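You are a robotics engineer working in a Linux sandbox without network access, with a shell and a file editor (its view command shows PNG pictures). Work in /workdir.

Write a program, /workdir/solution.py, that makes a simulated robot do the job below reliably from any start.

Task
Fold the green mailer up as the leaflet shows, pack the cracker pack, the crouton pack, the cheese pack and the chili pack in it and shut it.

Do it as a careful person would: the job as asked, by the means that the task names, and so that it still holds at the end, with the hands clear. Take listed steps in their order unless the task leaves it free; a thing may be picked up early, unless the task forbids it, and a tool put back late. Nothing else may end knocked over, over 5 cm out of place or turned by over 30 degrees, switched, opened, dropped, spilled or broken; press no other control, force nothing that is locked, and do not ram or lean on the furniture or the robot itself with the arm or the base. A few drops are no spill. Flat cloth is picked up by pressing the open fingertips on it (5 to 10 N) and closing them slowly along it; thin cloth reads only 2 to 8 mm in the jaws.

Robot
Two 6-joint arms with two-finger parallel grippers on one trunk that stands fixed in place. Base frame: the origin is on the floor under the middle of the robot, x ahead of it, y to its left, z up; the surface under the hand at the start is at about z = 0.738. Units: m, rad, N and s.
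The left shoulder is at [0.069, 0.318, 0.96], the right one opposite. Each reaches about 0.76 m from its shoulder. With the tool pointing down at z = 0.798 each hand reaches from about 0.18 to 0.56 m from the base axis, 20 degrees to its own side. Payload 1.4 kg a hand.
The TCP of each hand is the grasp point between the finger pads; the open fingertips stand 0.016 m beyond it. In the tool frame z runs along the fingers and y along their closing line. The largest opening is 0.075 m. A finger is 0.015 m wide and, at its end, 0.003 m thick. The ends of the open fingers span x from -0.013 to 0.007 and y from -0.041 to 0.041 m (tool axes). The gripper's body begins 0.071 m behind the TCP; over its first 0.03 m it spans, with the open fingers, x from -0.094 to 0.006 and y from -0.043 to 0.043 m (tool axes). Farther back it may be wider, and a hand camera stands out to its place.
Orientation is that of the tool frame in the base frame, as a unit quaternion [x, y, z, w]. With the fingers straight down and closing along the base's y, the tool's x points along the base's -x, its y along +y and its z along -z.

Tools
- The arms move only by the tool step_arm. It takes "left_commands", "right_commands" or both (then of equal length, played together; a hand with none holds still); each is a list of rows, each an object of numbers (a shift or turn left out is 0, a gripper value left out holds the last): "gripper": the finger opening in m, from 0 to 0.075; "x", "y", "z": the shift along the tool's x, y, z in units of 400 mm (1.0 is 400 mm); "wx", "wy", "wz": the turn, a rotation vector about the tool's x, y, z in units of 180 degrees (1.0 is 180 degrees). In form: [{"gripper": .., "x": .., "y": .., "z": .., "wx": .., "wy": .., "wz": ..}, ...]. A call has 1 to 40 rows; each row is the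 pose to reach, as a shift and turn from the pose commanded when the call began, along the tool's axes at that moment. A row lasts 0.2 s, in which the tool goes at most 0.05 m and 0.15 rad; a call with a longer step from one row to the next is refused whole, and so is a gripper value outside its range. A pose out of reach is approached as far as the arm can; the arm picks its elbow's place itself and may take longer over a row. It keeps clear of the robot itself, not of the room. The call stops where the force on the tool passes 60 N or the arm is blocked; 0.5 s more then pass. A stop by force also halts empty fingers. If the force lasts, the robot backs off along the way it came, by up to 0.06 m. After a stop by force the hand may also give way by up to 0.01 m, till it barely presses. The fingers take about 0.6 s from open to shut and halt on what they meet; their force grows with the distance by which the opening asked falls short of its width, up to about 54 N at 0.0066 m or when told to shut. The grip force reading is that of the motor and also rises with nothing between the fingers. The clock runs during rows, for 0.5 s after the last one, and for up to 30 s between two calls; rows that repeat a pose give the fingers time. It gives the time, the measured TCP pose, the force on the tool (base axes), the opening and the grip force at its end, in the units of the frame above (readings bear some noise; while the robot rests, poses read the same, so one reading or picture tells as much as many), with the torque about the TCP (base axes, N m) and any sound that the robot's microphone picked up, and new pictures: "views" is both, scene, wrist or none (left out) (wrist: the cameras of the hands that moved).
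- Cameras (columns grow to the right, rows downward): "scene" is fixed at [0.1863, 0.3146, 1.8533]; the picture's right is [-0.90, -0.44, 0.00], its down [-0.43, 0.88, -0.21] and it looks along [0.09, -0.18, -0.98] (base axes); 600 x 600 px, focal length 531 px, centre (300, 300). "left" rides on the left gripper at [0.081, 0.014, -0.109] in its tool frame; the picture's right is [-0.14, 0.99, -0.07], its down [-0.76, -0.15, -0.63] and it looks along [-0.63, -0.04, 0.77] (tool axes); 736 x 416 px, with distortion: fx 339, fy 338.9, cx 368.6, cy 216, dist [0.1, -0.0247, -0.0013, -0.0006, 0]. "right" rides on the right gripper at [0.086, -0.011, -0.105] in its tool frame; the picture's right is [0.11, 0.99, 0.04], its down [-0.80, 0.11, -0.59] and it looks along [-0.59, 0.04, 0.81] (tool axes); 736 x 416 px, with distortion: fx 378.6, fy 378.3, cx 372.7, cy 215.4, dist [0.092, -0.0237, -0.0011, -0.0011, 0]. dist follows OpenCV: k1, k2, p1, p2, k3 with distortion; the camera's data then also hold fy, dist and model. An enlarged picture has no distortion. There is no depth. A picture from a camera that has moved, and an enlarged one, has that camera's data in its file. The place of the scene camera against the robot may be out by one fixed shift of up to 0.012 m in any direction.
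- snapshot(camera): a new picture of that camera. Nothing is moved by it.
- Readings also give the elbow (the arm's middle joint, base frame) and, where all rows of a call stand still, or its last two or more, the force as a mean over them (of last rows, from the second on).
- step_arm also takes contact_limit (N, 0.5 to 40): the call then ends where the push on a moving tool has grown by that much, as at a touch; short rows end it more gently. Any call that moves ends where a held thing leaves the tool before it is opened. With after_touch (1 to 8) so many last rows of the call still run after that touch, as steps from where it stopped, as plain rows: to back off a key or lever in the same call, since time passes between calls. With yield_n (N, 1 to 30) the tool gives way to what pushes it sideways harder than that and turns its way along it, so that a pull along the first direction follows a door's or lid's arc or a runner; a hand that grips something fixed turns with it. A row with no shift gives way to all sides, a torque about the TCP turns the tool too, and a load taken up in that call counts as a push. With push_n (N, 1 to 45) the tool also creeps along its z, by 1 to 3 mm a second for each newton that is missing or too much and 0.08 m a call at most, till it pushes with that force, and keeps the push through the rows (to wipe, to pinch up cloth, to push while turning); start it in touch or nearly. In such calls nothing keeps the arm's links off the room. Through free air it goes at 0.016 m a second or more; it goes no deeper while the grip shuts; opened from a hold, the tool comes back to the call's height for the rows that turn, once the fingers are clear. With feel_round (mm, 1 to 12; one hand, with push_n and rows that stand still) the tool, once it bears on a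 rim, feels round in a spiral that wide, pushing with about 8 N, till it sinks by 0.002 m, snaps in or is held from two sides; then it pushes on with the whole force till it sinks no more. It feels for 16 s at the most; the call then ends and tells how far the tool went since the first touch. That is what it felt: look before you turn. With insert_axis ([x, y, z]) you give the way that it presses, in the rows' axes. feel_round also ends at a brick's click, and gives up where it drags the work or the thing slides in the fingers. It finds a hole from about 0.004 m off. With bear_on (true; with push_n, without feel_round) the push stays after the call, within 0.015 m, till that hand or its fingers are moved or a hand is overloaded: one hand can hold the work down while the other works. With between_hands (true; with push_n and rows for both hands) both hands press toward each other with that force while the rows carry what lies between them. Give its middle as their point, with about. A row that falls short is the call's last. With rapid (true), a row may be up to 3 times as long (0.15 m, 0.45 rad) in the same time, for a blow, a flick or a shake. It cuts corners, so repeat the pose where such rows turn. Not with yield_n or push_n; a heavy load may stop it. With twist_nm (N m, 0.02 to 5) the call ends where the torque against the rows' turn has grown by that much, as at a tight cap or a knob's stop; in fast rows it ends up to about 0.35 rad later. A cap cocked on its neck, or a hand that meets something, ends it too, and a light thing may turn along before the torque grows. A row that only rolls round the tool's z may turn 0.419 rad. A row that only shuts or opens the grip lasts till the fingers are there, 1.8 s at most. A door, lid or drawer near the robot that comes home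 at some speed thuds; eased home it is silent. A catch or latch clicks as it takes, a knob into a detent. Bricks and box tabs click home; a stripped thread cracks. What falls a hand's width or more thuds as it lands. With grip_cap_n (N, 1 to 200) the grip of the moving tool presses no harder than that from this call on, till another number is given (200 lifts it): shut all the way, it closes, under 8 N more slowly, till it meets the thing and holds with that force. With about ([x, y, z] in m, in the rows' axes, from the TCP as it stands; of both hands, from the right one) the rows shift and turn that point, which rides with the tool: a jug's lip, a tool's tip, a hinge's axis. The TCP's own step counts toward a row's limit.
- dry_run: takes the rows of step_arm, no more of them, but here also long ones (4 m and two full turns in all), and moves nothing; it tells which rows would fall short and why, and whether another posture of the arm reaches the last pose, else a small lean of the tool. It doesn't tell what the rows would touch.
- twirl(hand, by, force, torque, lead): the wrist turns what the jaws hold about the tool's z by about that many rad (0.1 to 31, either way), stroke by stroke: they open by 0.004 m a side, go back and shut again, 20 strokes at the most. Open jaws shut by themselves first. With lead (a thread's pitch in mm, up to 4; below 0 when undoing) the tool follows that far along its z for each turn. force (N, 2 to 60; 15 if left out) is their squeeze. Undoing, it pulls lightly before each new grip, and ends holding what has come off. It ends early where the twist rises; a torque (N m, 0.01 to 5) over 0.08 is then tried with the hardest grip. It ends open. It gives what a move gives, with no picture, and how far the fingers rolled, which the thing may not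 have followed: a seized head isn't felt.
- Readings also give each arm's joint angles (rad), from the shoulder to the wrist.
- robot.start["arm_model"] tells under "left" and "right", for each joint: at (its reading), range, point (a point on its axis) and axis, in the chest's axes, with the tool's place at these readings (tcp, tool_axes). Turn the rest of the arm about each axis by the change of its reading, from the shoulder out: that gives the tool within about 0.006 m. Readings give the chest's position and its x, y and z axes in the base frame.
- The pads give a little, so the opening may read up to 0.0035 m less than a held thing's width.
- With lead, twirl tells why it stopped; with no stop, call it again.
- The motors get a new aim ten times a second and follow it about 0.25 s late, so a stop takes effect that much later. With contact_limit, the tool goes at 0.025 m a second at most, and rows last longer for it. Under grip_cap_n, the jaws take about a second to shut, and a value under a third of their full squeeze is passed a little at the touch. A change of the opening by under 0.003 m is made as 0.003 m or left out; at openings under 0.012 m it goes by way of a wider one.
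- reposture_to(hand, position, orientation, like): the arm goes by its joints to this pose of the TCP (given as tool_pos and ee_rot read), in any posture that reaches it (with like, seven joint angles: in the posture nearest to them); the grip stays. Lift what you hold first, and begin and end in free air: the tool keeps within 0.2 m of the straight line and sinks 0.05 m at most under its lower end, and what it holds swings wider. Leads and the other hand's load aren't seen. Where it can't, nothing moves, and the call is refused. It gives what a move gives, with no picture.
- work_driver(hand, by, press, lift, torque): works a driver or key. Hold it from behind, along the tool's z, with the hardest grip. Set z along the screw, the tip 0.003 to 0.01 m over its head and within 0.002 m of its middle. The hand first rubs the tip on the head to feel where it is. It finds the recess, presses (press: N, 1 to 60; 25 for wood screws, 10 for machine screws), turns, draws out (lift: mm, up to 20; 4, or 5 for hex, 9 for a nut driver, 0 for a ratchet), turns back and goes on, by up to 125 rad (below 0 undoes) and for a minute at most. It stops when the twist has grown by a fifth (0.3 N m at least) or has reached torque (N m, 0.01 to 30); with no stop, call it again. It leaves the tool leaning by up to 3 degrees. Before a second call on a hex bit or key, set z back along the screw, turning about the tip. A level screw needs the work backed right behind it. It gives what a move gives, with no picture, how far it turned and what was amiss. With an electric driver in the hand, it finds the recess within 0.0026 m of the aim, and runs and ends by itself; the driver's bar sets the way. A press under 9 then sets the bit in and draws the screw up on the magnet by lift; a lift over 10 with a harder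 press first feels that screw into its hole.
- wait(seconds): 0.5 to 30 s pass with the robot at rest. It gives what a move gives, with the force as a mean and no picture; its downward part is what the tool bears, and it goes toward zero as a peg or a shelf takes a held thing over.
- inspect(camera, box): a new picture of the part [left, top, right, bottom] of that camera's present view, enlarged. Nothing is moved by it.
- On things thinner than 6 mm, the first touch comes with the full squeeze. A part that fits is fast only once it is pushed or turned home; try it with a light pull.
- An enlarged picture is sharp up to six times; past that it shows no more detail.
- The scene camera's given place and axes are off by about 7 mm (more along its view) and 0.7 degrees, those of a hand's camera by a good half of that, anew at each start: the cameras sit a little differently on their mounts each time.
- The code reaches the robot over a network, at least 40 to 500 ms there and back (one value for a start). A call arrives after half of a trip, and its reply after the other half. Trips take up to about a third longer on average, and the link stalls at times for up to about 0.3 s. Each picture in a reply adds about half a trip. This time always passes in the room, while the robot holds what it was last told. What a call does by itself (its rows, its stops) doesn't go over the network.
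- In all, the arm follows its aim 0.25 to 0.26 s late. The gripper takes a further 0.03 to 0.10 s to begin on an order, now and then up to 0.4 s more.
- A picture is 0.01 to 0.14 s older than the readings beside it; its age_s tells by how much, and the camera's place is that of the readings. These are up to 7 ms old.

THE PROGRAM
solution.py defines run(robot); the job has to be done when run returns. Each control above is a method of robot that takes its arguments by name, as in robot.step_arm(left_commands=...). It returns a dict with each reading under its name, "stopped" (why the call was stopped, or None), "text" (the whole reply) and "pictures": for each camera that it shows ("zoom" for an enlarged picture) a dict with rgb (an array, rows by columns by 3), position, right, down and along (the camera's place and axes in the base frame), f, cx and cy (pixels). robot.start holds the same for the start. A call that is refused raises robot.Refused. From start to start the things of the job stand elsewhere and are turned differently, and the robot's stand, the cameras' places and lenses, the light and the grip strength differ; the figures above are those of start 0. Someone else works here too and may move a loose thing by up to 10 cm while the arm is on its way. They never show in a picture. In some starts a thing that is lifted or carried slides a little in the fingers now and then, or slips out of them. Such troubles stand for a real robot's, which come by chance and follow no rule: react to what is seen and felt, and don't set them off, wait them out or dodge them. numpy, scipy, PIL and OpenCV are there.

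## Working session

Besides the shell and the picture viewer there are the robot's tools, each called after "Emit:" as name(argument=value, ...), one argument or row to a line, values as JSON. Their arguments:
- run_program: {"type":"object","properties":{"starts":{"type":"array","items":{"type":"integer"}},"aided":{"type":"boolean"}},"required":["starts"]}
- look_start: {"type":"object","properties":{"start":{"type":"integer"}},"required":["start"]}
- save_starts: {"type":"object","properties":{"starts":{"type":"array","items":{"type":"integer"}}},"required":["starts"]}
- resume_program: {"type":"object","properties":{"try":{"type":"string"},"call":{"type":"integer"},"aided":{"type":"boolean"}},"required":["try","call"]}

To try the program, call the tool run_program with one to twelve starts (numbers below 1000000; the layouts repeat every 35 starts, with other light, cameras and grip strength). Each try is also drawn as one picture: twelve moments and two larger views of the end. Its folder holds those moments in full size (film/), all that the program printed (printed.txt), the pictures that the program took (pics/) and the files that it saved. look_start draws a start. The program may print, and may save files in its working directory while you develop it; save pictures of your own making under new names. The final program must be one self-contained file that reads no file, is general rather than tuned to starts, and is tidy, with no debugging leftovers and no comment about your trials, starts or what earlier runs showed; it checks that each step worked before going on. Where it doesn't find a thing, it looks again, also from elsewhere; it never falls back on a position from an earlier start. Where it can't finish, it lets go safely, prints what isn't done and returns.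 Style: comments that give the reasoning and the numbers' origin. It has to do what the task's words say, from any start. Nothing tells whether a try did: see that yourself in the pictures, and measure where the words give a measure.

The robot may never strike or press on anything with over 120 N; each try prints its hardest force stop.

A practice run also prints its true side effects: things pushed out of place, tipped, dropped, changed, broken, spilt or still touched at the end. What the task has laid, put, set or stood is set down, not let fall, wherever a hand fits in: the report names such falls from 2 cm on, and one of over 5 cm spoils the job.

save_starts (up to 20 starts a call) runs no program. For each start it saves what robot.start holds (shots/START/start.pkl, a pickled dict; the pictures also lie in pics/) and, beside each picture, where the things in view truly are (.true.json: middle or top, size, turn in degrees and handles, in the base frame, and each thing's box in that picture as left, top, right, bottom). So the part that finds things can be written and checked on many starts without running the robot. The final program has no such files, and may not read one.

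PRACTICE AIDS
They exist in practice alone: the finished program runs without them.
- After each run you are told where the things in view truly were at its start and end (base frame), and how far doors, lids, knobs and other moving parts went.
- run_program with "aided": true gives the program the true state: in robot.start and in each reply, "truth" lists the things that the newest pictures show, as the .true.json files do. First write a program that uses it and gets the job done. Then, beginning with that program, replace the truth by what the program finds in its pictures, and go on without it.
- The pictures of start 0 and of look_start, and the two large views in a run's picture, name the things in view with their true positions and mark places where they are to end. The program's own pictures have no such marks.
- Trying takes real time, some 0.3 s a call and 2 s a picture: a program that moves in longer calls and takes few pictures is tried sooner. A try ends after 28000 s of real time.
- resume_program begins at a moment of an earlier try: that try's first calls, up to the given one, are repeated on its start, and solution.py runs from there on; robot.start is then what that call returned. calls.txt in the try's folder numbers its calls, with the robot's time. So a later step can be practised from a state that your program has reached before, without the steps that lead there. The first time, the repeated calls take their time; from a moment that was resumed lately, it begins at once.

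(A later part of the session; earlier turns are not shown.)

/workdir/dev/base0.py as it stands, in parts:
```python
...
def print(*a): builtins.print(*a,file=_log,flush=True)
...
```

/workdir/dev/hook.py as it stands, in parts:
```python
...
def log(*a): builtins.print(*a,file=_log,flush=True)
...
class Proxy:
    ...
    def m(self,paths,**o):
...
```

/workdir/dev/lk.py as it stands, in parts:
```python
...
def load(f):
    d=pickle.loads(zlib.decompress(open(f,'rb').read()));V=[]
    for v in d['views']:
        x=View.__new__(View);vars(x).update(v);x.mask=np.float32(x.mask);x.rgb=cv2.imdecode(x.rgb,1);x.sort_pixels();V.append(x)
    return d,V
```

```bash
cd /workdir && cat src/b_vision.py
```

```text
# ---------------------------------------------------------------- seeing the mailer

class View:
    """A picture without distortion, with its camera and its pixels sorted by colour."""

    def __init__(self, picture, arm=None):
        self.lens = np.array([[picture["f"], 0, picture["cx"] - 0.5],
                              [0, picture.get("fy", picture["f"]), picture["cy"] - 0.5],
                              [0, 0, 1]])
        self.rgb = np.ascontiguousarray(picture["rgb"], np.uint8)
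        if picture.get("dist") is not None:
            self.rgb = cv2.undistort(self.rgb, self.lens, np.array(picture["dist"], float))
        self.arm = arm
        self.given = (arm and arm.read, 1000 * np.array(picture["position"]),
                      np.array([picture["right"], picture["down"], picture["along"]]).T)
        self.place_camera()
        self.free = np.uint8(self.rgb.any(-1))          # what the hand itself doesn't hide
        for part in hand_shape(arm.width, 4)[:3] if arm else ():
            tip, axes = arm.place()
            cv2.fillPoly(self.free, [cv2.convexHull(np.int32(self.pixels(tip + part @ axes.T)))], 0)
        self.sort_pixels()

    def sort_pixels(self):
        """Sets the masks of the board, the table, the packs, and of what tells of the board."""
        # Of their summed channels, the board has about 0.12 more green than red, and the table
        # and the board's cut edges at least 0.14 more red than blue.
        red, green, blue = cv2.split(cv2.GaussianBlur(self.rgb.astype(np.float32), (0, 0), 0.7))
        total = red + green + blue + 20
        warmth = (red - blue) / total
        greenness = (green - red) / total * ((warmth < 0.17) & (green > blue))
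        board = np.median(np.append(greenness[greenness > 0.065], 0.12))
        self.mask = np.float32(np.clip((greenness / board - 0.25) / 0.3, 0, 1))
        known = np.uint8((self.mask > 0.5) | (warmth > 0.07))
        known = cv2.erode(cv2.dilate(known, np.ones((5, 5))), np.ones((7, 7))) * self.free
        # In log colour ratios, the wood, grey things and their blends lie within 0.05 of one
        # line, and the packs' yellow, orange, red and blue 0.15 to 1 away from it.
        logs = np.log(cv2.GaussianBlur(self.rgb.astype(np.float32), (0, 0), 1) + 10)
        ratios = logs[..., :2] - logs[..., 1:]
        wood = np.median(np.vstack([ratios[(known > 0) & (self.mask < 0.1)], [0.25, 0.25]]), 0)
        share = np.clip(ratios @ wood / (wood @ wood), 0, 1.15)
        oddness = np.linalg.norm(ratios - share[..., None] * wood, axis=-1) * (self.mask < 0.3)
        self.hue = np.int16(wrap(heading(np.moveaxis(ratios, -1, 0)) + 30))    # rises from blue to yellow
        self.wood = (share > 0.6) * self.free
        self.vivid = (oddness > 0.125) * self.free
        self.tinted = (oddness > 0.075) * self.free     # gloss brings the yellow that near the wood
        # What is neither board nor table (the robot, a pack) may hide either, and tells nothing.
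        packs = cv2.dilate(cv2.erode(self.vivid, np.ones((7, 7))), np.ones((13, 13)))
        self.known = known * (1 - packs)

    def place_camera(self):
        self.position, self.axes = self.arm.camera(*self.given) if self.arm else self.given[1:]

    def pixels(self, points):
        local = (points - self.position) @ self.axes
        depth = np.maximum(local[..., 2:], 10)
        return local[..., :2] / depth * np.diag(self.lens)[:2] + self.lens[:2, 2]

    def spot(self, pixel, height):
        """The point at this height that a pixel shows."""
        ray = self.axes @ np.linalg.solve(self.lens, (*pixel, 1))
        return self.position + ray * (height - self.position[2]) / min(ray[2], -1e-3)

    def sample(self, image, points):
        """The image's values at a grid of points; 0 outside the picture."""
        return cv2.remap(image, self.pixels(points).astype(np.float32), None, cv2.INTER_LINEAR)


def blank_panels():
    """The die-cut as measured in pictures of the flat blank: for each panel its parent, the
    way it extends from its crease, the crease's distance that way, and its outline. X runs
    along the mailer to its right and Y toward the lid, from the middle of its floor."""
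    def both(*half):
        return list(half) + [(-x, y) for x, y in reversed(half)]

    panels = {
        "floor": (None, None, None, both((103.2, -64), (103.2, 64))),
        "front wall": ("floor", (0, -1), 64, both(
            (100, -64), (100, -126.4), (11, -126.4), (9.5, -121), (4, -116))),
        "back wall": ("floor", (0, 1), 64, both((100, 64), (100, 127.1))),
        "lid": ("back wall", (0, 1), 127.1, both((92.2, 127.1), (92.2, 251.7))),
        "tuck flap": ("lid", (0, 1), 251.7, both(
            (87.7, 251.7), (87.7, 290), (82, 302.5), (69, 309.6))),
    }
    ear = [(100, 66.3), (155, 66.3), (159.5, 71.7), (159.5, 109), (134, 123), (100, 125.3)]
    for side, word in SIDE_NAME.items():
        for name, parent, crease, outline in (
                ("front ear", "front wall", 100, [(x, -y) for x, y in ear]),
                ("back ear", "back wall", 100, ear),
                ("outer wall", "floor", 103.2,
                 [(103.2, -65.3), (166.3, -65.3), (166.3, 65.3), (103.2, 65.3)]),
                ("wall top", word + " outer wall", 166.3,
                 [(166.3, -63), (173.1, -61), (173.1, 61), (166.3, 63)]),
                ("inner wall", word + " wall top", 173.1,
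                 [(173.1, -61), (233.8, -58), (233.8, 58), (173.1, 61)]),
                ("lid wing", "lid", 92.2,
                 [(92.2, 130), (102, 131.8), (109.3, 135.5), (120, 144), (130, 156), (146, 182),
                  (146, 226.5), (92.2, 246)])):
            panels[word + " " + name] = (parent, (side, 0), crease,
                                         [(side * x, y) for x, y in outline])
    return panels


BOARD = 3.0
PANELS = blank_panels()
OUTLINES = [np.array([(x, y, 0) for x, y in panel[3]], float) for panel in PANELS.values()]
CORNERS = np.concatenate(OUTLINES)
PANEL_NUMBERS = np.arange(len(PANELS))[:, None]
PANEL_MAP = np.full((701, 701), -1, np.int32)    # the panel at each mm of the flat blank
for _index, _outline in enumerate(OUTLINES):
    cv2.fillPoly(PANEL_MAP, [np.int32(16 * (_outline[:, :2] + 350))], _index, shift=4)


def panel_at(points):
    cells = np.clip(points[..., :2] + 350.5, 0, 700).astype(int)
    return PANEL_MAP[cells[..., 1], cells[..., 0]]


def cut_edges():
    """The cut edges in short pieces, and the slots: their panels, corners and outward directions."""
    names, pieces = list(PANELS), []
    for index, outline in enumerate(OUTLINES):
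        sense = np.sign(cv2.contourArea(np.float32(outline[:, :2]), oriented=True))
        for a, b in zip(outline, np.roll(outline, -1, 0)):
            length = np.linalg.norm(b - a)
            out = sense * np.cross(b - a, UP) / length
            marks = np.linspace(a, b, int(length / 10) + 2)
            for c, d in zip(marks, marks[1:]):
                other = panel_at((c + d) / 2 + 2 * out)
                if other < 0 or not (PANELS[names[other]][0] == names[index]
                                     or PANELS[names[index]][0] == names[other]):
                    half = UP * BOARD / 2
                    pieces.append((index, [c - half, d - half, d + half, c + half], out))
    slot = np.array([(94.9, 21, 1.5), (98.5, 21, 1.5), (98.5, 46.3, 1.5), (94.9, 46.3, 1.5)])
    pieces += [(0, slot * (x, y, 1), UP) for x in (-1, 1) for y in (-1, 1)]
    return [np.array(column) for column in zip(*pieces)]


EDGE_PANEL, EDGE_CORNERS, EDGE_OUT = cut_edges()
STANCE = ("x", "y", "yaw")
POSE = ("x", "y", "z", "roll", "pitch", "yaw")


class Thing(dict):
    """The values that describe a thing (z is the table's height), found by drawing it as a
    view would show it and comparing that with the view's mask."""

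    def __missing__(self, name):
        return 0.0

    def but(self, changes):
        return type(self)({**self, **changes})

    @property
    def axes(self):
        return rx(self["roll"]) @ ry(self["pitch"]) @ rz(self["yaw"])

    def at(self, *point):
        """A point of the thing's frame (Z from the table) in the base frame."""
        return np.array([self["x"], self["y"], self["z"]]) + self.axes @ point

    def local(self, point):
        return (point - self.at(0, 0, 0)) @ self.axes

    def aim(self, point, axes, force=(0, 0, 0), **more):
        """An aim given in the thing's frame."""
        return Aim(self.at(*point), self.axes @ axes, self.axes @ force, **more)

    def misfit(self, views, blur):
        """The difference between drawing and pictures, smoothed over blur pixels."""
        parts = []
        for view in views:
            gap = (self.draw(view) - view.mask) * view.known
            gap = cv2.resize(gap, None, fx=1 / blur, fy=1 / blur, interpolation=cv2.INTER_AREA)
            parts.append(blur * cv2.GaussianBlur(gap, (0, 0), 1).ravel())
        return np.concatenate(parts)

    def mismatch(self, views, blur=2):
        """About the number of pixels that the drawing gets wrong."""
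        return float(np.sum(self.misfit(views, blur) ** 2))

    def scanned(self, views, choices, blur=3):
        """This thing with that one of the choices of changes that the views bear out best."""
        return min(map(self.but, choices), key=lambda thing: thing.mismatch(views, blur))

    def fitted(self, views, names, blurs=(8, 4, 2)):
        """This thing with the named values fitted to the views, from coarse to fine."""
        # Each unit moves the outline by about a millimetre.
        units = np.array([0.3 if name in POSE[3:] else 1.0 for name in names])
        best = self

        def moved(by):
            return best.but({name: best[name] + d for name, d in zip(names, by * units)})

        for blur in blurs:
            gap = best.misfit(views, blur)
            for _ in range(8):
                slopes = np.array([moved(d).misfit(views, blur) - moved(-d).misfit(views, blur)
                                   for d in np.eye(len(names)) * blur / 4]) / (blur / 2)
                # The damping leaves alone what the views don't show.
                step = -np.linalg.solve(slopes @ slopes.T + np.eye(len(names)) / blur, slopes @ gap)
                trials = [(thing.misfit(views, blur), thing)
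                          for thing in (moved(step * gain) for gain in (0.5, 1, 2))]
                trial_gap, trial = min(trials, key=lambda pair: pair[0] @ pair[0])
                if trial_gap @ trial_gap >= gap @ gap:
                    break
                gap, best = trial_gap, trial
                if np.abs(step).max() < blur / 10:
                    break
        return best


class Mailer(Thing):
    """The mailer's pose and, under each panel's name, how far its crease is folded."""

    def frames(self):
        """The turns and the shifts that take the flat blank's points to each panel."""
        frames = {"floor": (self.axes, self.at(0, 0, BOARD / 2))}
        for name, (parent, way, crease, _) in list(PANELS.items())[1:]:
            axes, shift = frames[parent]
            pivot = crease * np.array([*way, 0])
            folded = axes @ turn(np.radians(self[name]) * np.array([way[1], -way[0], 0]))
            frames[name] = (folded, shift + (axes - folded) @ pivot)
        return [np.array(column) for column in zip(*frames.values())]

    def crossed(self, starts, ends):
        """For each panel and each of these lines, whether the line passes through the panel."""
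        axes, shifts = self.frames()
        starts, ends = ((points - shifts[:, None]) @ axes for points in (starts, ends))
        share = starts[..., 2] / (starts[..., 2] - ends[..., 2] + 1e-9)
        hits = panel_at(starts + share[..., None] * (ends - starts))
        return (hits == PANEL_NUMBERS) & (share > 0) & (share < 1)

    def draw(self, view):
        """1 where the view would show the green faces, else 0."""
        axes, shifts = self.frames()
        image = np.zeros(view.mask.shape, np.uint8)
        for outline, frame, shift in zip(OUTLINES, axes, shifts):
            for face in (-BOARD / 2, BOARD / 2):
                corners = view.pixels((outline + face * UP) @ frame.T + shift)
                cv2.fillPoly(image, [np.int32(16 * corners)], 1, shift=4)
        # Cut edges are tan. One shows if it faces the camera and no other panel lies between.
        quads = EDGE_CORNERS @ axes[EDGE_PANEL].transpose(0, 2, 1) + shifts[EDGE_PANEL, None]
        eyes = np.einsum("pi,pij->pj", view.position - shifts, axes)
        facing = np.sum((eyes[EDGE_PANEL] - EDGE_CORNERS.mean(1)) * EDGE_OUT, 1) > 0
        quads, others = quads[facing], EDGE_PANEL[facing] != PANEL_NUMBERS
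        hidden = (self.crossed(quads.mean(1), view.position) & others).any(0)
        if not hidden.all():
            cv2.fillPoly(image, np.int32(16 * view.pixels(quads[~hidden])), 0, shift=4)
        return image

    def doubt(self, views):
        """The share of its drawing that the views don't show as board; all, if they hide it."""
        drawn = [self.draw(view) * view.known for view in views]
        green = sum(np.sum(part * view.mask) for part, view in zip(drawn, views))
        return 1 - green / max(sum(map(np.sum, drawn)), 4000)

    def in_way_of(self, aim):
        """Whether the hand would come within 3 mm of a raised panel at this aim."""
        for part in hand_shape(aim.grip, 3):
            corners = aim.tip + part @ aim.axes.T
            corners[:, 2] = np.maximum(corners[:, 2], self["z"] + 2 * BOARD)
            if self.crossed(*corners[np.triu_indices(len(part), 1), :]).any():
                return True
        return False

    def shadow(self, grid):
        """1 in the cells of a map of the table that the mailer covers, else 0."""
        image = np.zeros(grid.shape[:2], np.uint8)
        for outline, axes, shift in zip(OUTLINES, *self.frames()):
            cells = (outline @ axes.T + shift - grid[0, 0])[:, :2] / CELL
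            cv2.fillPoly(image, [np.int32(16 * cells)], 1, shift=4)
        return image


CELL = 5.0                             # of the maps of the table seen from above


def table_grid(height):
    x, y = np.meshgrid(np.arange(-150, 1100, CELL), np.arange(-750, 950, CELL))
    return np.dstack([x, y, np.full_like(x, height)])


def find_blank(view, height):
    """Searches the whole table for the flat blank; None if the view shows too little of it."""
    grid = table_grid(height)
    votes = view.sample((2 * view.mask - 1) * view.known, grid)
    reach = int(350 / CELL)
    x, y = np.meshgrid(*[CELL * np.arange(-reach, reach + 1)] * 2)
    found = []
    for yaw in range(-270, 90, 4):
        shape = np.float32(panel_at(np.dstack([x, y, 0 * x]) @ rz(yaw)) >= 0)
        pattern = 2 * shape - cv2.dilate(shape, np.ones((7, 7)))
        _, score, _, (column, row) = cv2.minMaxLoc(cv2.matchTemplate(votes, pattern, cv2.TM_CCORR))
        found.append((score / np.abs(pattern).sum(), yaw, *grid[row + reach, column + reach]))
    score, yaw, x, y, z = max(found)
    return Mailer(x=x, y=y, z=z, yaw=yaw) if score > 0.35 else None


def sight_blank(view, guess):
    """The flat blank's place and axes in the camera's frame; None if it doesn't fit well."""
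    for start in (guess, None):
        start = start or find_blank(view, guess["z"])
        if start:
            seen = start.fitted([view], STANCE, (16,)).fitted([view], POSE)
            if np.sum(seen.draw(view) * view.known) > 15000 and seen.doubt([view]) < 0.04:
                return (seen.at(0, 0, 0) - view.position) @ view.axes, view.axes.T @ seen.axes
    return None


def calibrate(arms, batches):
    """Sets the arms' errors so that all sightings of a batch agree on one blank, lying level.

    A batch is a list of (view, place, axes) as sight_blank gives them. Returns the last blank."""
    def seen(view, place, axes):
        view.place_camera()
        return view.position + view.axes @ place, view.axes @ axes

    def gaps(values):
        for arm, error in zip(arms, np.split(values[:count], 2)):
            arm.error = error * ERROR_SIZE
        rows = [values[:count]]
        for batch, (x, y, yaw) in zip(batches, values[count + 1:].reshape(-1, 3)):
            for place, axes in (seen(*sighting) for sighting in batch):
                # One sighting is good to about 1 mm and 0.2 degrees; wild ones count less.
                gap = np.r_[place - (x, y, values[count]), turn_of(axes @ rz(-yaw)) / 0.0035]
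                rows.append(gap / (1 + gap @ gap / 25) ** 0.25)
        return np.concatenate(rows)

    count = 2 * len(ERROR_SIZE)
    firsts = [seen(*batch[0]) for batch in batches]
    start = np.concatenate([arm.error / ERROR_SIZE for arm in arms] + [firsts[0][0][2:]]
                           + [(*place[:2], heading(axes[:, 0])) for place, axes in firsts])
    values = start + least_squares(lambda d: gaps(start + d), 0 * start, method="lm",
                                   ftol=1e-3).x
    gaps(values)
    return Mailer(x=values[-3], y=values[-2], z=values[count], yaw=wrap(values[-1] + 90) - 90)


# ---------------------------------------------------------------- seeing the table and the packs

PACK_HEIGHT = 17.0                     # all four, within 2 mm


class Pack(Thing):
    """A pack lying flat, its length along its X."""

    def covers(self, point, margin):
        return all(np.abs(self.local(point))[:2] < np.array([self["length"], self["width"]]) / 2 + margin)

    def draw(self, view):
        corners = np.array([self.at(x * self["length"], y * self["width"], z) for x in (-0.5, 0.5)
                            for y in (-0.5, 0.5) for z in (0, PACK_HEIGHT)])
        hull = cv2.convexHull(np.int32(16 * view.pixels(corners)))
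        return cv2.fillPoly(np.zeros(view.mask.shape, np.uint8), [hull], 1, shift=4)


def distance(one, other):
    return np.hypot(one["x"] - other["x"], one["y"] - other["y"])


def outlines_of(mask):
    return cv2.findContours(np.uint8(mask), cv2.RETR_EXTERNAL, cv2.CHAIN_APPROX_NONE)[0]


def pack_around(points, height):
    """The smallest pack that covers these points of the table."""
    (x, y), (a, b), yaw = cv2.minAreaRect(np.float32(points)[:, :2].copy())
    return Pack(x=x, y=y, z=height, yaw=yaw + 90 * (b > a), length=max(a, b), width=min(a, b))


def packs_of(pixels, clear, view, height, split=True):
    """The packs that the patches of these pixels show, where the view is clear."""
    packs = []
    pixels = cv2.morphologyEx(pixels, cv2.MORPH_OPEN, np.ones((3, 3)))
    for outline in outlines_of(cv2.morphologyEx(pixels, cv2.MORPH_CLOSE, np.ones((5, 5)))):
        hull = cv2.convexHull(outline)
        pack = pack_around([view.spot(pixel, height + PACK_HEIGHT) for pixel in hull[:, 0]], height)
        if pack["width"] < 25 or pack["length"] > 220:
            continue
        patch = copy(view)
        patch.mask, patch.known = cv2.fillPoly(0 * view.mask, [hull], 1), clear
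        pack = pack.fitted([patch], STANCE + ("length", "width"), (4, 2))
        if pack["width"] > pack["length"]:
            pack.update(length=pack["width"], width=pack["length"], yaw=pack["yaw"] + 90)
        # One pack's hues span up to 20 degrees, and those of any two lie over 30 apart.
        low, high = np.percentile(view.hue[pixels * patch.mask > 0], (15, 85))
        if split and high - low > 27:
            parts = [pixels * patch.mask * (sign * (view.hue - (low + high) / 2) > 0) for sign in (-1, 1)]
            pair = [pack for part, other in (parts, parts[::-1]) for pack in packs_of(
                part, clear * (1 - cv2.dilate(other, np.ones((5, 5)))), view, height, False)]
            if len(pair) == 2 and distance(*pair) > 30:
                packs += pair
                continue
        if (45 < pack["length"] < 98 and 30 < pack["width"] < 60
                and pack.mismatch([patch]) < 0.06 * patch.mask.sum()):
            rim = cv2.erode(view.free, np.ones((7, 7)), borderValue=0)[outline[:, 0, 1], outline[:, 0, 0]]
            packs.append(pack.but(dict(whole=rim.mean() > 0.85)))
    return packs


def packs_in(view, height, without=()):
    """The packs that a near view shows on ground of this height, less the given ones."""
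    clear = view.free
    for pack in without:
        clear = clear * (1 - cv2.dilate(pack.draw(view), np.ones((11, 11))))
    packs, pale = (packs_of(pixels * clear, clear, view, height) for pixels in (view.vivid, view.tinted))
    return packs + [seen for seen in pale if all(distance(seen, pack) > 35 for pack in packs)]


class Table:
    """A map of the table: where it is bare, and where things of a pack's colour and size lie."""

    def __init__(self, views, blank):
        self.grid = table_grid(blank["z"])
        total, top, vivid = np.zeros((3, *self.grid.shape[:2]))
        for view in views:
            # Steep, near views count most; the scene camera, which is uncalibrated, least.
            away = view.position - self.grid
            weight = (away[..., 2] / np.sum(away ** 2, -1) * 400) ** 2 * (1 if view.arm else 0.01)
            total += weight * view.sample(view.free, self.grid)
            top += weight * view.sample(np.maximum(view.wood, view.vivid), self.grid)
            vivid += weight * view.sample(view.vivid, self.grid + UP * PACK_HEIGHT / 2)
        covered = np.uint8(panel_at(blank.local(self.grid)) >= 0) | (vivid > 0.4 * total)
        self.top = cv2.morphologyEx(np.uint8(top > 0.6 * total) | covered, cv2.MORPH_CLOSE,
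                                    np.ones((5, 5)))
        self.packs = []
        for outline in outlines_of(cv2.morphologyEx(np.uint8(vivid > 0.4 * total), cv2.MORPH_CLOSE,
                                                    np.ones((3, 3)))):
            pack = pack_around(self.grid[outline[:, 0, 1], outline[:, 0, 0]], blank["z"])
            near = np.linalg.norm(self.grid - pack.at(0, 0, 0), axis=-1)
            if (20 < pack["width"] and 35 < pack["length"] < 125 and self.top[near < 70].mean() > 0.6
                    and np.linalg.norm(blank.local(pack.at(0, 0, 0))) < 620):
                self.packs.append(pack)
                self.top[near < pack["width"] / 2] = 1
        self.find_strip(total > 0, blank)

    def find_strip(self, seen, blank):
        """The widest free strip before the robot: from the table's edge to the leaflet."""
        middle = blank.at(0, 60, 0)
        others = self.grid[seen & (cv2.morphologyEx(1 - self.top, cv2.MORPH_OPEN,
                                                    np.ones((7, 7))) > 0)]
        strips = []
        for yaw in range(-45, 46):
            ahead, aside = ((others - middle) @ rz(yaw)).T[:2]
            ahead = np.append(ahead[np.abs(aside) < 280], (-400, 500))
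            near, far = ahead[ahead < 0].max(), ahead[ahead > 0].min()
            strips.append((far - near, yaw, near, far))
        _, self.yaw, near, far = max(strips)
        self.ahead = rz(self.yaw)[:, 0]
        self.edge, self.leaflet = middle @ self.ahead + (near, far)

    def room(self, points):
        """How far points lie within the table's top."""
        return self.depth_in(self.top, points)

    def clearance(self, mailers, points):
        """How far points lie from the mailer in any of these poses."""
        return self.depth_in(1 - np.max([mailer.shadow(self.grid) for mailer in mailers], 0), points)

    def depth_in(self, area, points):
        cells = np.int32((np.array(points) - self.grid[0, 0]) / CELL + 0.5)
        return CELL * cv2.distanceTransform(area, cv2.DIST_L2, 5)[cells[..., 1], cells[..., 0]]
```

```bash
cd /workdir && cat > tmp/t17.py <<'E'
import sys,glob,re,numpy as np,pickle
for d in sorted(glob.glob('runs/08[67]_start*')):
    t=open(d+'/log.txt').read();m=re.search(r'CK packed .*est\((.*?)\) d\((.*?)\).*\n.*\n   P \d+ (.*)',t)
    if not m: continue
    e=np.array(m[1].split(),float);o=np.array(m[2].split(),float);X=[]
    for n,p,y,tl in re.findall(r'(ch\w+)\[(.*?)\] (\S+) t(\S+)',m[3]):
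        p=np.array(p.split(),float);X.append(((complex(*p[:2])*np.exp(1j*np.radians(e[2]))-complex(*o[:2]))*np.exp(-1j*np.radians(e[2]+o[3]))))
    X.sort(key=lambda c:c.real);S=t[t.index('CK tray'):m.start()].split('\n')
    P=[p[2] for p in pickle.load(open(d+'/ck_packed.pkl','rb'))[1]['packs']][2:];P.sort(key=lambda p:-p['y'])
    I=[i for i,l in enumerate(S) if 'set_down:9' in l and abs(int(re.search(r'tip\[(\S+)',l)[1]))<90][-2:];out=d[5:].replace('_start','.')
    for i,x,p,c in zip(I,X,P,(-1,1)):
        l=S[i-1];tip=int(re.search(r'tip\[\S+ (\S+)',l)[1]);off=int(re.search(r'off\[\S+ (\S+)',l)[1]);side=-1 if ' l ' in l else 1
        out+=' | %s W%.0f aimY %3d lag %2d Y %3.0f noheld %3.0f'%('lr'[side>0],p['width'],tip-off,off,x.imag,x.imag-(tip-off)-21)
    print(out)
E
python3 tmp/t17.py; cat src/a_core.py
```

```text
086.35 | l W42 aimY -21 lag -1 Y -23 noheld -23 | r W36 aimY -21 lag -1 Y -16 noheld -16
086.37 | r W43 aimY -17 lag  1 Y -19 noheld -23 | r W39 aimY -20 lag  1 Y -21 noheld -22
086.39 | r W39 aimY -18 lag -1 Y -20 noheld -23 | r W44 aimY -22 lag  0 Y -24 noheld -23
086.40 | l W39 aimY -21 lag  1 Y -18 noheld -18 | r W43 aimY -18 lag  1 Y -17 noheld -20
086.45 | l W42 aimY -13 lag  0 Y -16 noheld -24 | r W38 aimY -20 lag -1 Y -20 noheld -21
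087.36 | l W43 aimY -18 lag -1 Y -23 noheld -26 | l W36 aimY -21 lag  0 Y -17 noheld -17
087.38 | r W42 aimY  -9 lag  0 Y -13 noheld -25 | r W36 aimY -18 lag  3 Y -17 noheld -20
087.41 | l W42 aimY -15 lag  0 Y -16 noheld -22 | r W38 aimY -14 lag -1 Y -18 noheld -25
087.43 | l W44 aimY -24 lag -1 Y -26 noheld -23 | r W36 aimY -21 lag  2 Y -21 noheld -21
087.44 | l W36 aimY -19 lag -2 Y -17 noheld -19 | r W40 aimY -16 lag  0 Y -19 noheld -24
087.47 | r W43 aimY  -9 lag  1 Y -17 noheld -29 | r W38 aimY -20 lag -2 Y -21 noheld -22
087.48 | r W40 aimY -16 lag  2 Y -18 noheld -23 | r W48 aimY -21 lag -1 Y -26 noheld -26
087.49 | l W37 aimY -22 lag  0 Y -18 noheld -17 | r W40 aimY -18 lag  2 Y -13 noheld -16
087.51 | l W37 aimY -22 lag -1 Y -21 noheld -20 | r W44 aimY  -8 lag  0 Y  -7 noheld -20
087.52 | l W36 aimY -25 lag  2 Y -21 noheld -17 | r W41 aimY -21 lag  0 Y -20 noheld -20
087.53 | r W42 aimY -15 lag  2 Y -20 noheld -26 | r W36 aimY -17 lag  0 Y -18 noheld -22
087.54 | r W38 aimY -22 lag  0 Y -20 noheld -19 | r W39 aimY -22 lag -1 Y -21 noheld -20
"""Folds the green mailer, packs the four packs in it and shuts it.

Lengths are in mm, forces in N and angles in degrees (joint angles in rad).
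"""
import re
from contextlib import suppress
from copy import copy
from dataclasses import dataclass, replace
from functools import partial
from itertools import product

import cv2
import numpy as np
from scipy.optimize import least_squares
from scipy.spatial.transform import Rotation

LEFT, RIGHT = -1, 1                    # sides, as the sign of the mailer's X
SIDE_NAME = {LEFT: "left", RIGHT: "right"}
UP = np.array([0.0, 0.0, 1.0])


class Trouble(Exception):
    """A step can't be brought to its end."""


def turn(vector):
    """Rotation matrix of a rotation vector in rad."""
    return cv2.Rodrigues(np.array(vector, float))[0]


def turn_of(matrix):
    """Rotation vector in rad of a rotation matrix."""
    return Rotation.from_matrix(matrix).as_rotvec()


def rx(angle):
    return turn([np.radians(angle), 0, 0])


def ry(angle):
    return turn([0, np.radians(angle), 0])


def rz(angle):
    return turn([0, 0, np.radians(angle)])


def cos(angle):
    return np.cos(np.radians(angle))


def sin(angle):
    return np.sin(np.radians(angle))


def heading(vector):
    return np.degrees(np.arctan2(vector[1], vector[0]))


def wrap(angle, period=360):
    return (angle + period / 2) % period - period / 2


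def downward(camera_heading):
    """Tool axes with the fingers straight down and the camera's side at this heading."""
    return rz(camera_heading) @ np.diag([1.0, -1.0, -1.0])


# ---------------------------------------------------------------- the arms

# Link lengths and joint ranges as in robot.start["arm_model"], the ranges less 2 degrees.
SHOULDER_OUT, UPPER_ARM, FOREARM, WRIST_LINK, ELBOW_BEND = 20.0, 264.0, 252.3, 74.0, 0.2402
WRIST_TO_TIP = np.array([44.0, 0.0, 182.2])
TCP_TO_TIP = np.array([0.0, 0.0, 16.0])
RAIL = np.array([6.0, 0.0, -87.0])     # the edge of the rail that the fingers run on, from the tip
JOINT_LOW = np.array([-2.5, -1.536, 0.33, -1.536, -1.536, -2.059])
JOINT_HIGH = np.array([2.5, 2.059, 3.054, 1.536, 1.536, 2.059])
# The joints act as springs toward their command (N mm per rad: motor torque over lag), so
# a force at the fingertips is made by commanding the joints that much past where they are.
JOINT_SPRING = np.array([78.0, 75.0, 75.0, 10.5, 10.5, 10.5]) * 1000
# What the readings leave out, with its likely size: the joints' zeros, their flex per metre
# of lever under the hand's weight, and the shift and turn of the shoulder and of the camera.
ERROR_SIZE = np.repeat([0.035, 0.035, 0.03, 0.03, 5.0, 0.012, 3.0, 0.008], 3)


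def hand_shape(opening, margin):
    """Corners of the two fingers, their rail, the wrist and the camera: tool axes, from the tip."""
    def solid(*cuts):
        return np.array([(x, y, z + margin) for z, left, right, near, far in cuts
                         for x in (left - margin, right + margin)
                         for y in (near - margin, far + margin)])

    inner = opening / 2
    finger = solid((0, -5, 6, inner, inner + 3), (-70, -93, 6, inner, inner + 23),
                   (-87, -93, 6, inner, inner + 23))
    return (finger, finger * (1, -1, 1), solid((-87, -97, 6, -43, 43), (-104, -97, 6, -43, 43)),
            solid((-104, -73, -15, -29, 29), (-150, -104, 16, -60, 60), (-250, -104, 16, -60, 60)),
            solid((-105, 65, 100, -20, 20), (-140, 65, 100, -20, 20)))


@dataclass
class Aim:
    """Where the middle of the fingertips shall be, and the force they shall exert there."""
    tip: np.ndarray
    axes: np.ndarray
    force: np.ndarray = (0.0, 0.0, 0.0)
    grip: float = 0.0                  # opening
    pace: float = 30.0                 # travel per row of 0.2 s
    swing: bool = False                # go evenly by the joints, not in a straight line
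    at: np.ndarray = (0.0, 0.0, 0.0)   # where on the hand the force acts, if not at the tips

    def shifted(self, by, **changes):
        return replace(self, tip=self.tip + by, **changes)


class Arm:
    """Kinematics of one arm, both as the readings have it and as it truly stands."""

    def __init__(self, side):
        self.side, self.name = side, SIDE_NAME[side]
        self.shoulder = np.array([60.0, -300.0 * side, 960.0])
        self.error, self.trim = np.zeros(len(ERROR_SIZE)), np.zeros(6)
        self.read = self.width = self.squeeze = None
        self.sent = self.aim = self.adrift = self.lost_at = None

    def chain(self, q, at=(0, 0, 0)):
        """Tip and tool axes as read at joint angles q, and a hand's point's speed per joint."""
        plane = turn([0, 0, q[0]])
        place = self.shoulder + plane[:, 0] * SHOULDER_OUT
        pivots, spindles = [self.shoulder], [UP] + [plane[:, 1]] * 3
        for length, pitch in ((UPPER_ARM, q[1]), (FOREARM, q[1] + q[2] - ELBOW_BEND),
                              (WRIST_LINK, sum(q[1:4]))):
            pivots.append(place)
            place = place + length * (plane[:, 0] * np.sin(pitch) + UP * np.cos(pitch))
        wrist = plane @ turn([0, sum(q[1:4]), 0]) @ turn([q[4], 0, 0])
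        axes = wrist @ turn([0, 0, q[5]])
        tip = place + axes @ WRIST_TO_TIP
        spindles += [wrist[:, 0], wrist[:, 2]]
        return tip, axes, np.cross(spindles, tip + axes @ at - np.array(pivots + [place, place]))

    def solve(self, tip, axes):
        """The inverse of chain. Out of reach, the elbow's angle comes out below its range."""
        wrist = tip - axes @ WRIST_TO_TIP - self.shoulder
        bearing = np.arctan2(wrist[1], wrist[0])
        local = turn([0, 0, -bearing]) @ axes
        pitch = np.arctan2(local[0, 2], local[2, 2]) % (2 * np.pi)
        out = np.hypot(*wrist[:2]) - SHOULDER_OUT - WRIST_LINK * np.sin(pitch)
        up = wrist[2] - WRIST_LINK * np.cos(pitch)
        stretch = (out ** 2 + up ** 2 - UPPER_ARM ** 2 - FOREARM ** 2) / (2 * UPPER_ARM * FOREARM)
        bend = np.arccos(np.clip(stretch, -1, 1))
        lift = np.arctan2(out, up) - np.arctan2(FOREARM * np.sin(bend),
                                                UPPER_ARM + FOREARM * np.cos(bend))
        elbow = bend + ELBOW_BEND
        return np.array([bearing, lift, elbow, pitch - lift - elbow,
                         -np.arcsin(np.clip(local[1, 2], -1, 1)),
                         np.arctan2(local[1, 0], local[1, 1])])

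    def slack(self, q):
        """How far the joints truly stand from their readings q."""
        return self.error[:6] - self.error[6:12] * self.chain(q)[2][:, 2] / 1000

    def place(self, q=None):
        """True tip and tool axes at the readings q (the latest if left out)."""
        q = self.read if q is None else q
        tip, axes, _ = self.chain(q + self.slack(q))
        lean = turn(self.error[15:18])
        return self.shoulder + self.error[12:15] + lean @ (tip - self.shoulder), lean @ axes

    def camera(self, q, position, axes):
        """True place and axes of the hand's camera from those that its picture gives."""
        read_tip, read_axes, _ = self.chain(q)
        tip, tool = self.place(q)
        return (tip + tool @ ((position - read_tip) @ read_axes + self.error[18:21]),
                tool @ turn(self.error[21:24]) @ read_axes.T @ axes)

    def command(self, aim):
        """Joint angles to command for an aim."""
        lean = turn(self.error[15:18])
        q = self.solve(self.shoulder + (aim.tip - self.shoulder - self.error[12:15]) @ lean,
                       lean.T @ aim.axes)
        return (q - self.slack(q - self.error[:6]) + self.trim
                + self.chain(q, aim.at)[2] @ aim.force / JOINT_SPRING)

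    def margin(self, *aims):
        """The least room (rad) that these aims leave to the end of a joint's range."""
        q = np.array([self.command(aim) for aim in aims])
        return min((q - JOINT_LOW).min(), (JOINT_HIGH - q).min())

    def digging(self, aim, way):
        """How much harder the tip bears down for each N that holds it back on this way. As on a
        shovel, friction jams it on the table once this passes 1."""
        speeds = self.chain(self.command(aim))[2]
        force = np.linalg.solve(speeds.T / JOINT_SPRING @ speeds, way)
        return -force[2] / (force @ way)

    def rows_to(self, aim):
        """How many rows the way from the present aim to this one takes."""
        q0, q1 = self.command(self.aim), self.command(aim)
        (tip0, axes0, _), (tip1, axes1, _) = self.chain(q0), self.chain(q1)
        angle = max(np.linalg.norm(turn_of(axes0.T @ axes1)), np.abs(q1 - q0).max() / 1.5)
        return int(max(np.linalg.norm(tip1 - tip0) / aim.pace, angle / 0.12)) + 1

    def between(self, aim, share):
        """The TCP pose to send at this share of the way from the present aim to this one."""
        old = self.aim
        if aim.swing:
            q = (1 - share) * self.command(old) + share * self.command(aim)
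        else:
            q = self.command(Aim(old.tip + share * (aim.tip - old.tip),
                                 old.axes @ turn(share * turn_of(old.axes.T @ aim.axes)),
                                 old.force + share * np.subtract(aim.force, old.force),
                                 at=old.at + share * np.subtract(aim.at, old.at)))
        tip, axes, _ = self.chain(np.clip(q, JOINT_LOW, JOINT_HIGH))
        return tip - axes @ TCP_TO_TIP, axes


class Rig:
    """The robot, moved by aims. Rows are relative, so it keeps count of what it has sent."""

    def __init__(self, robot):
        self.robot = robot
        self.arms = {side: Arm(side) for side in (LEFT, RIGHT)}
        self.clicks = 0
        self.note(robot.start)
        for arm in self.arms.values():
            self.adopt(arm)

    def note(self, reply):
        self.clicks += str(reply.get("heard")).count("click")
        for arm in self.arms.values():
            axes = Rotation.from_quat(reply[arm.name + "_ee_rot"]).as_matrix()
            tip = 1000 * np.array(reply[arm.name + "_tool_pos"]) + axes @ TCP_TO_TIP
            arm.read, arm.width = arm.solve(tip, axes), 1000 * reply[arm.name + "_width"]
            arm.squeeze = reply[arm.name + "_grasp_force"]
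        return reply

    @staticmethod
    def adopt(arm, q=None):
        """Takes the joint angles q, or else those at which the arm stands, as its command."""
        arm.aim = Aim(*arm.place(q), grip=arm.aim.grip if arm.aim else arm.width)
        arm.trim *= 0
        arm.sent, arm.adrift = arm.between(arm.aim, 1), True

    def anchor(self, side):
        """In free air, command the present aim outright, which puts the count right."""
        arm = self.arms[side]
        try:
            if arm.adrift:
                self.note(self.robot.reposture_to(
                    hand=arm.name, position=(arm.sent[0] / 1000).tolist(),
                    orientation=Rotation.from_matrix(arm.sent[1]).as_quat().tolist()))
            arm.adrift = False
        except self.robot.Refused:
            pass

    def settle(self, side):
        """Friction and weight leave a free hand up to 7 mm off its aim; this trims that out."""
        arm = self.arms[side]
        for _ in range(3):
            if np.linalg.norm(arm.place()[0] - arm.aim.tip) < 1.5:
                break
            arm.trim = np.clip(arm.command(arm.aim) - arm.read, -0.025, 0.025)
            self.go(side, arm.aim)

    def wait(self, seconds):
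        self.note(self.robot.wait(seconds=seconds))

    def go(self, side, *aims, **options):
        return self.move({side: aims}, **options)

    def move(self, paths, **options):
        """Leads the hands through their lists of aims, in step. False if they were stopped."""
        arms = [self.arms[side] for side in paths]
        track, stages = [[(*arm.sent, arm.aim.grip) for arm in arms]], [0]
        for i in range(max(map(len, paths.values()))):
            pairs = [(arm, paths[arm.side][min(i, len(paths[arm.side]) - 1)]) for arm in arms]
            for arm, aim in pairs:
                arm.trim *= not aim.swing
            least = max(arm.rows_to(aim) for arm, aim in pairs)
            for count in range(least, 4 * least + 4):
                leg = [[(*arm.between(aim, k / count), aim.grip) for arm, aim in pairs]
                       for k in range(1, count + 1)]
                # A row may go 50 mm and 0.15 rad.
                if all(np.linalg.norm(b[0] - a[0]) < 48 and np.trace(a[1].T @ b[1]) > 2.979
                       for old, new in zip(track[-1:] + leg, leg) for a, b in zip(old, new)):
                    break
            else:
                raise Trouble("an arm has no smooth way to where it is needed")
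            track += leg
            stages += [i] * count
            for arm, aim in pairs:
                arm.aim = replace(aim, swing=False)
        for first in range(1, len(track), 40):
            commands = {}
            for arm, poses in zip(arms, zip(*track[first:first + 40])):
                start, frame = arm.sent
                commands[arm.name + "_commands"] = [
                    dict(zip(("x", "y", "z", "wx", "wy", "wz", "gripper"), map(float, (
                        *(tcp - start) @ frame / 400, *turn_of(frame.T @ axes) / np.pi,
                        np.clip(grip, 0, 75) / 1000)))) for tcp, axes, grip in poses]
                arm.sent = poses[-1][:2]
            reply = self.note(self.robot.step_arm(**commands, **options))
            # After a stop the command is where the arm stands; after a row that would meet the
            # robot itself, it is about that row.
            short = re.search(r"out of reach[^:]*: rows? (\d+)", reply["text"])
            if short or reply["stopped"]:
                for arm, (tcp, axes, _) in zip(arms, track[first + int(short[1]) - 2 if short else 0]):
                    self.adopt(arm, short and arm.solve(tcp + axes @ TCP_TO_TIP, axes))
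                    self.anchor(arm.side)
                # The robot stops where it loses a thing, or where a panel slides off one finger.
                row = re.search(r"stopped in row (\d+).*left the tool", reply["text"])
                if not row:
                    return False
                for arm in arms:
                    arm.lost_at = arm.place()[0]
                stage = stages[first + int(row[1]) - 1]
                return self.move({side: path[stage:] or path[-1:] for side, path in paths.items()},
                                 **options)
        return True

    def view(self, side, box=None):
        """A picture by that hand's camera, or the enlarged part box of it."""
        arm = self.arms[side]
        if box is None:
            return View(self.robot.snapshot(camera=arm.name)["pictures"][arm.name], arm)
        return View(self.robot.inspect(camera=arm.name, box=box)["pictures"]["zoom"], arm)

    def overview(self):
        return View(self.robot.snapshot(camera="scene")["pictures"]["scene"])
```

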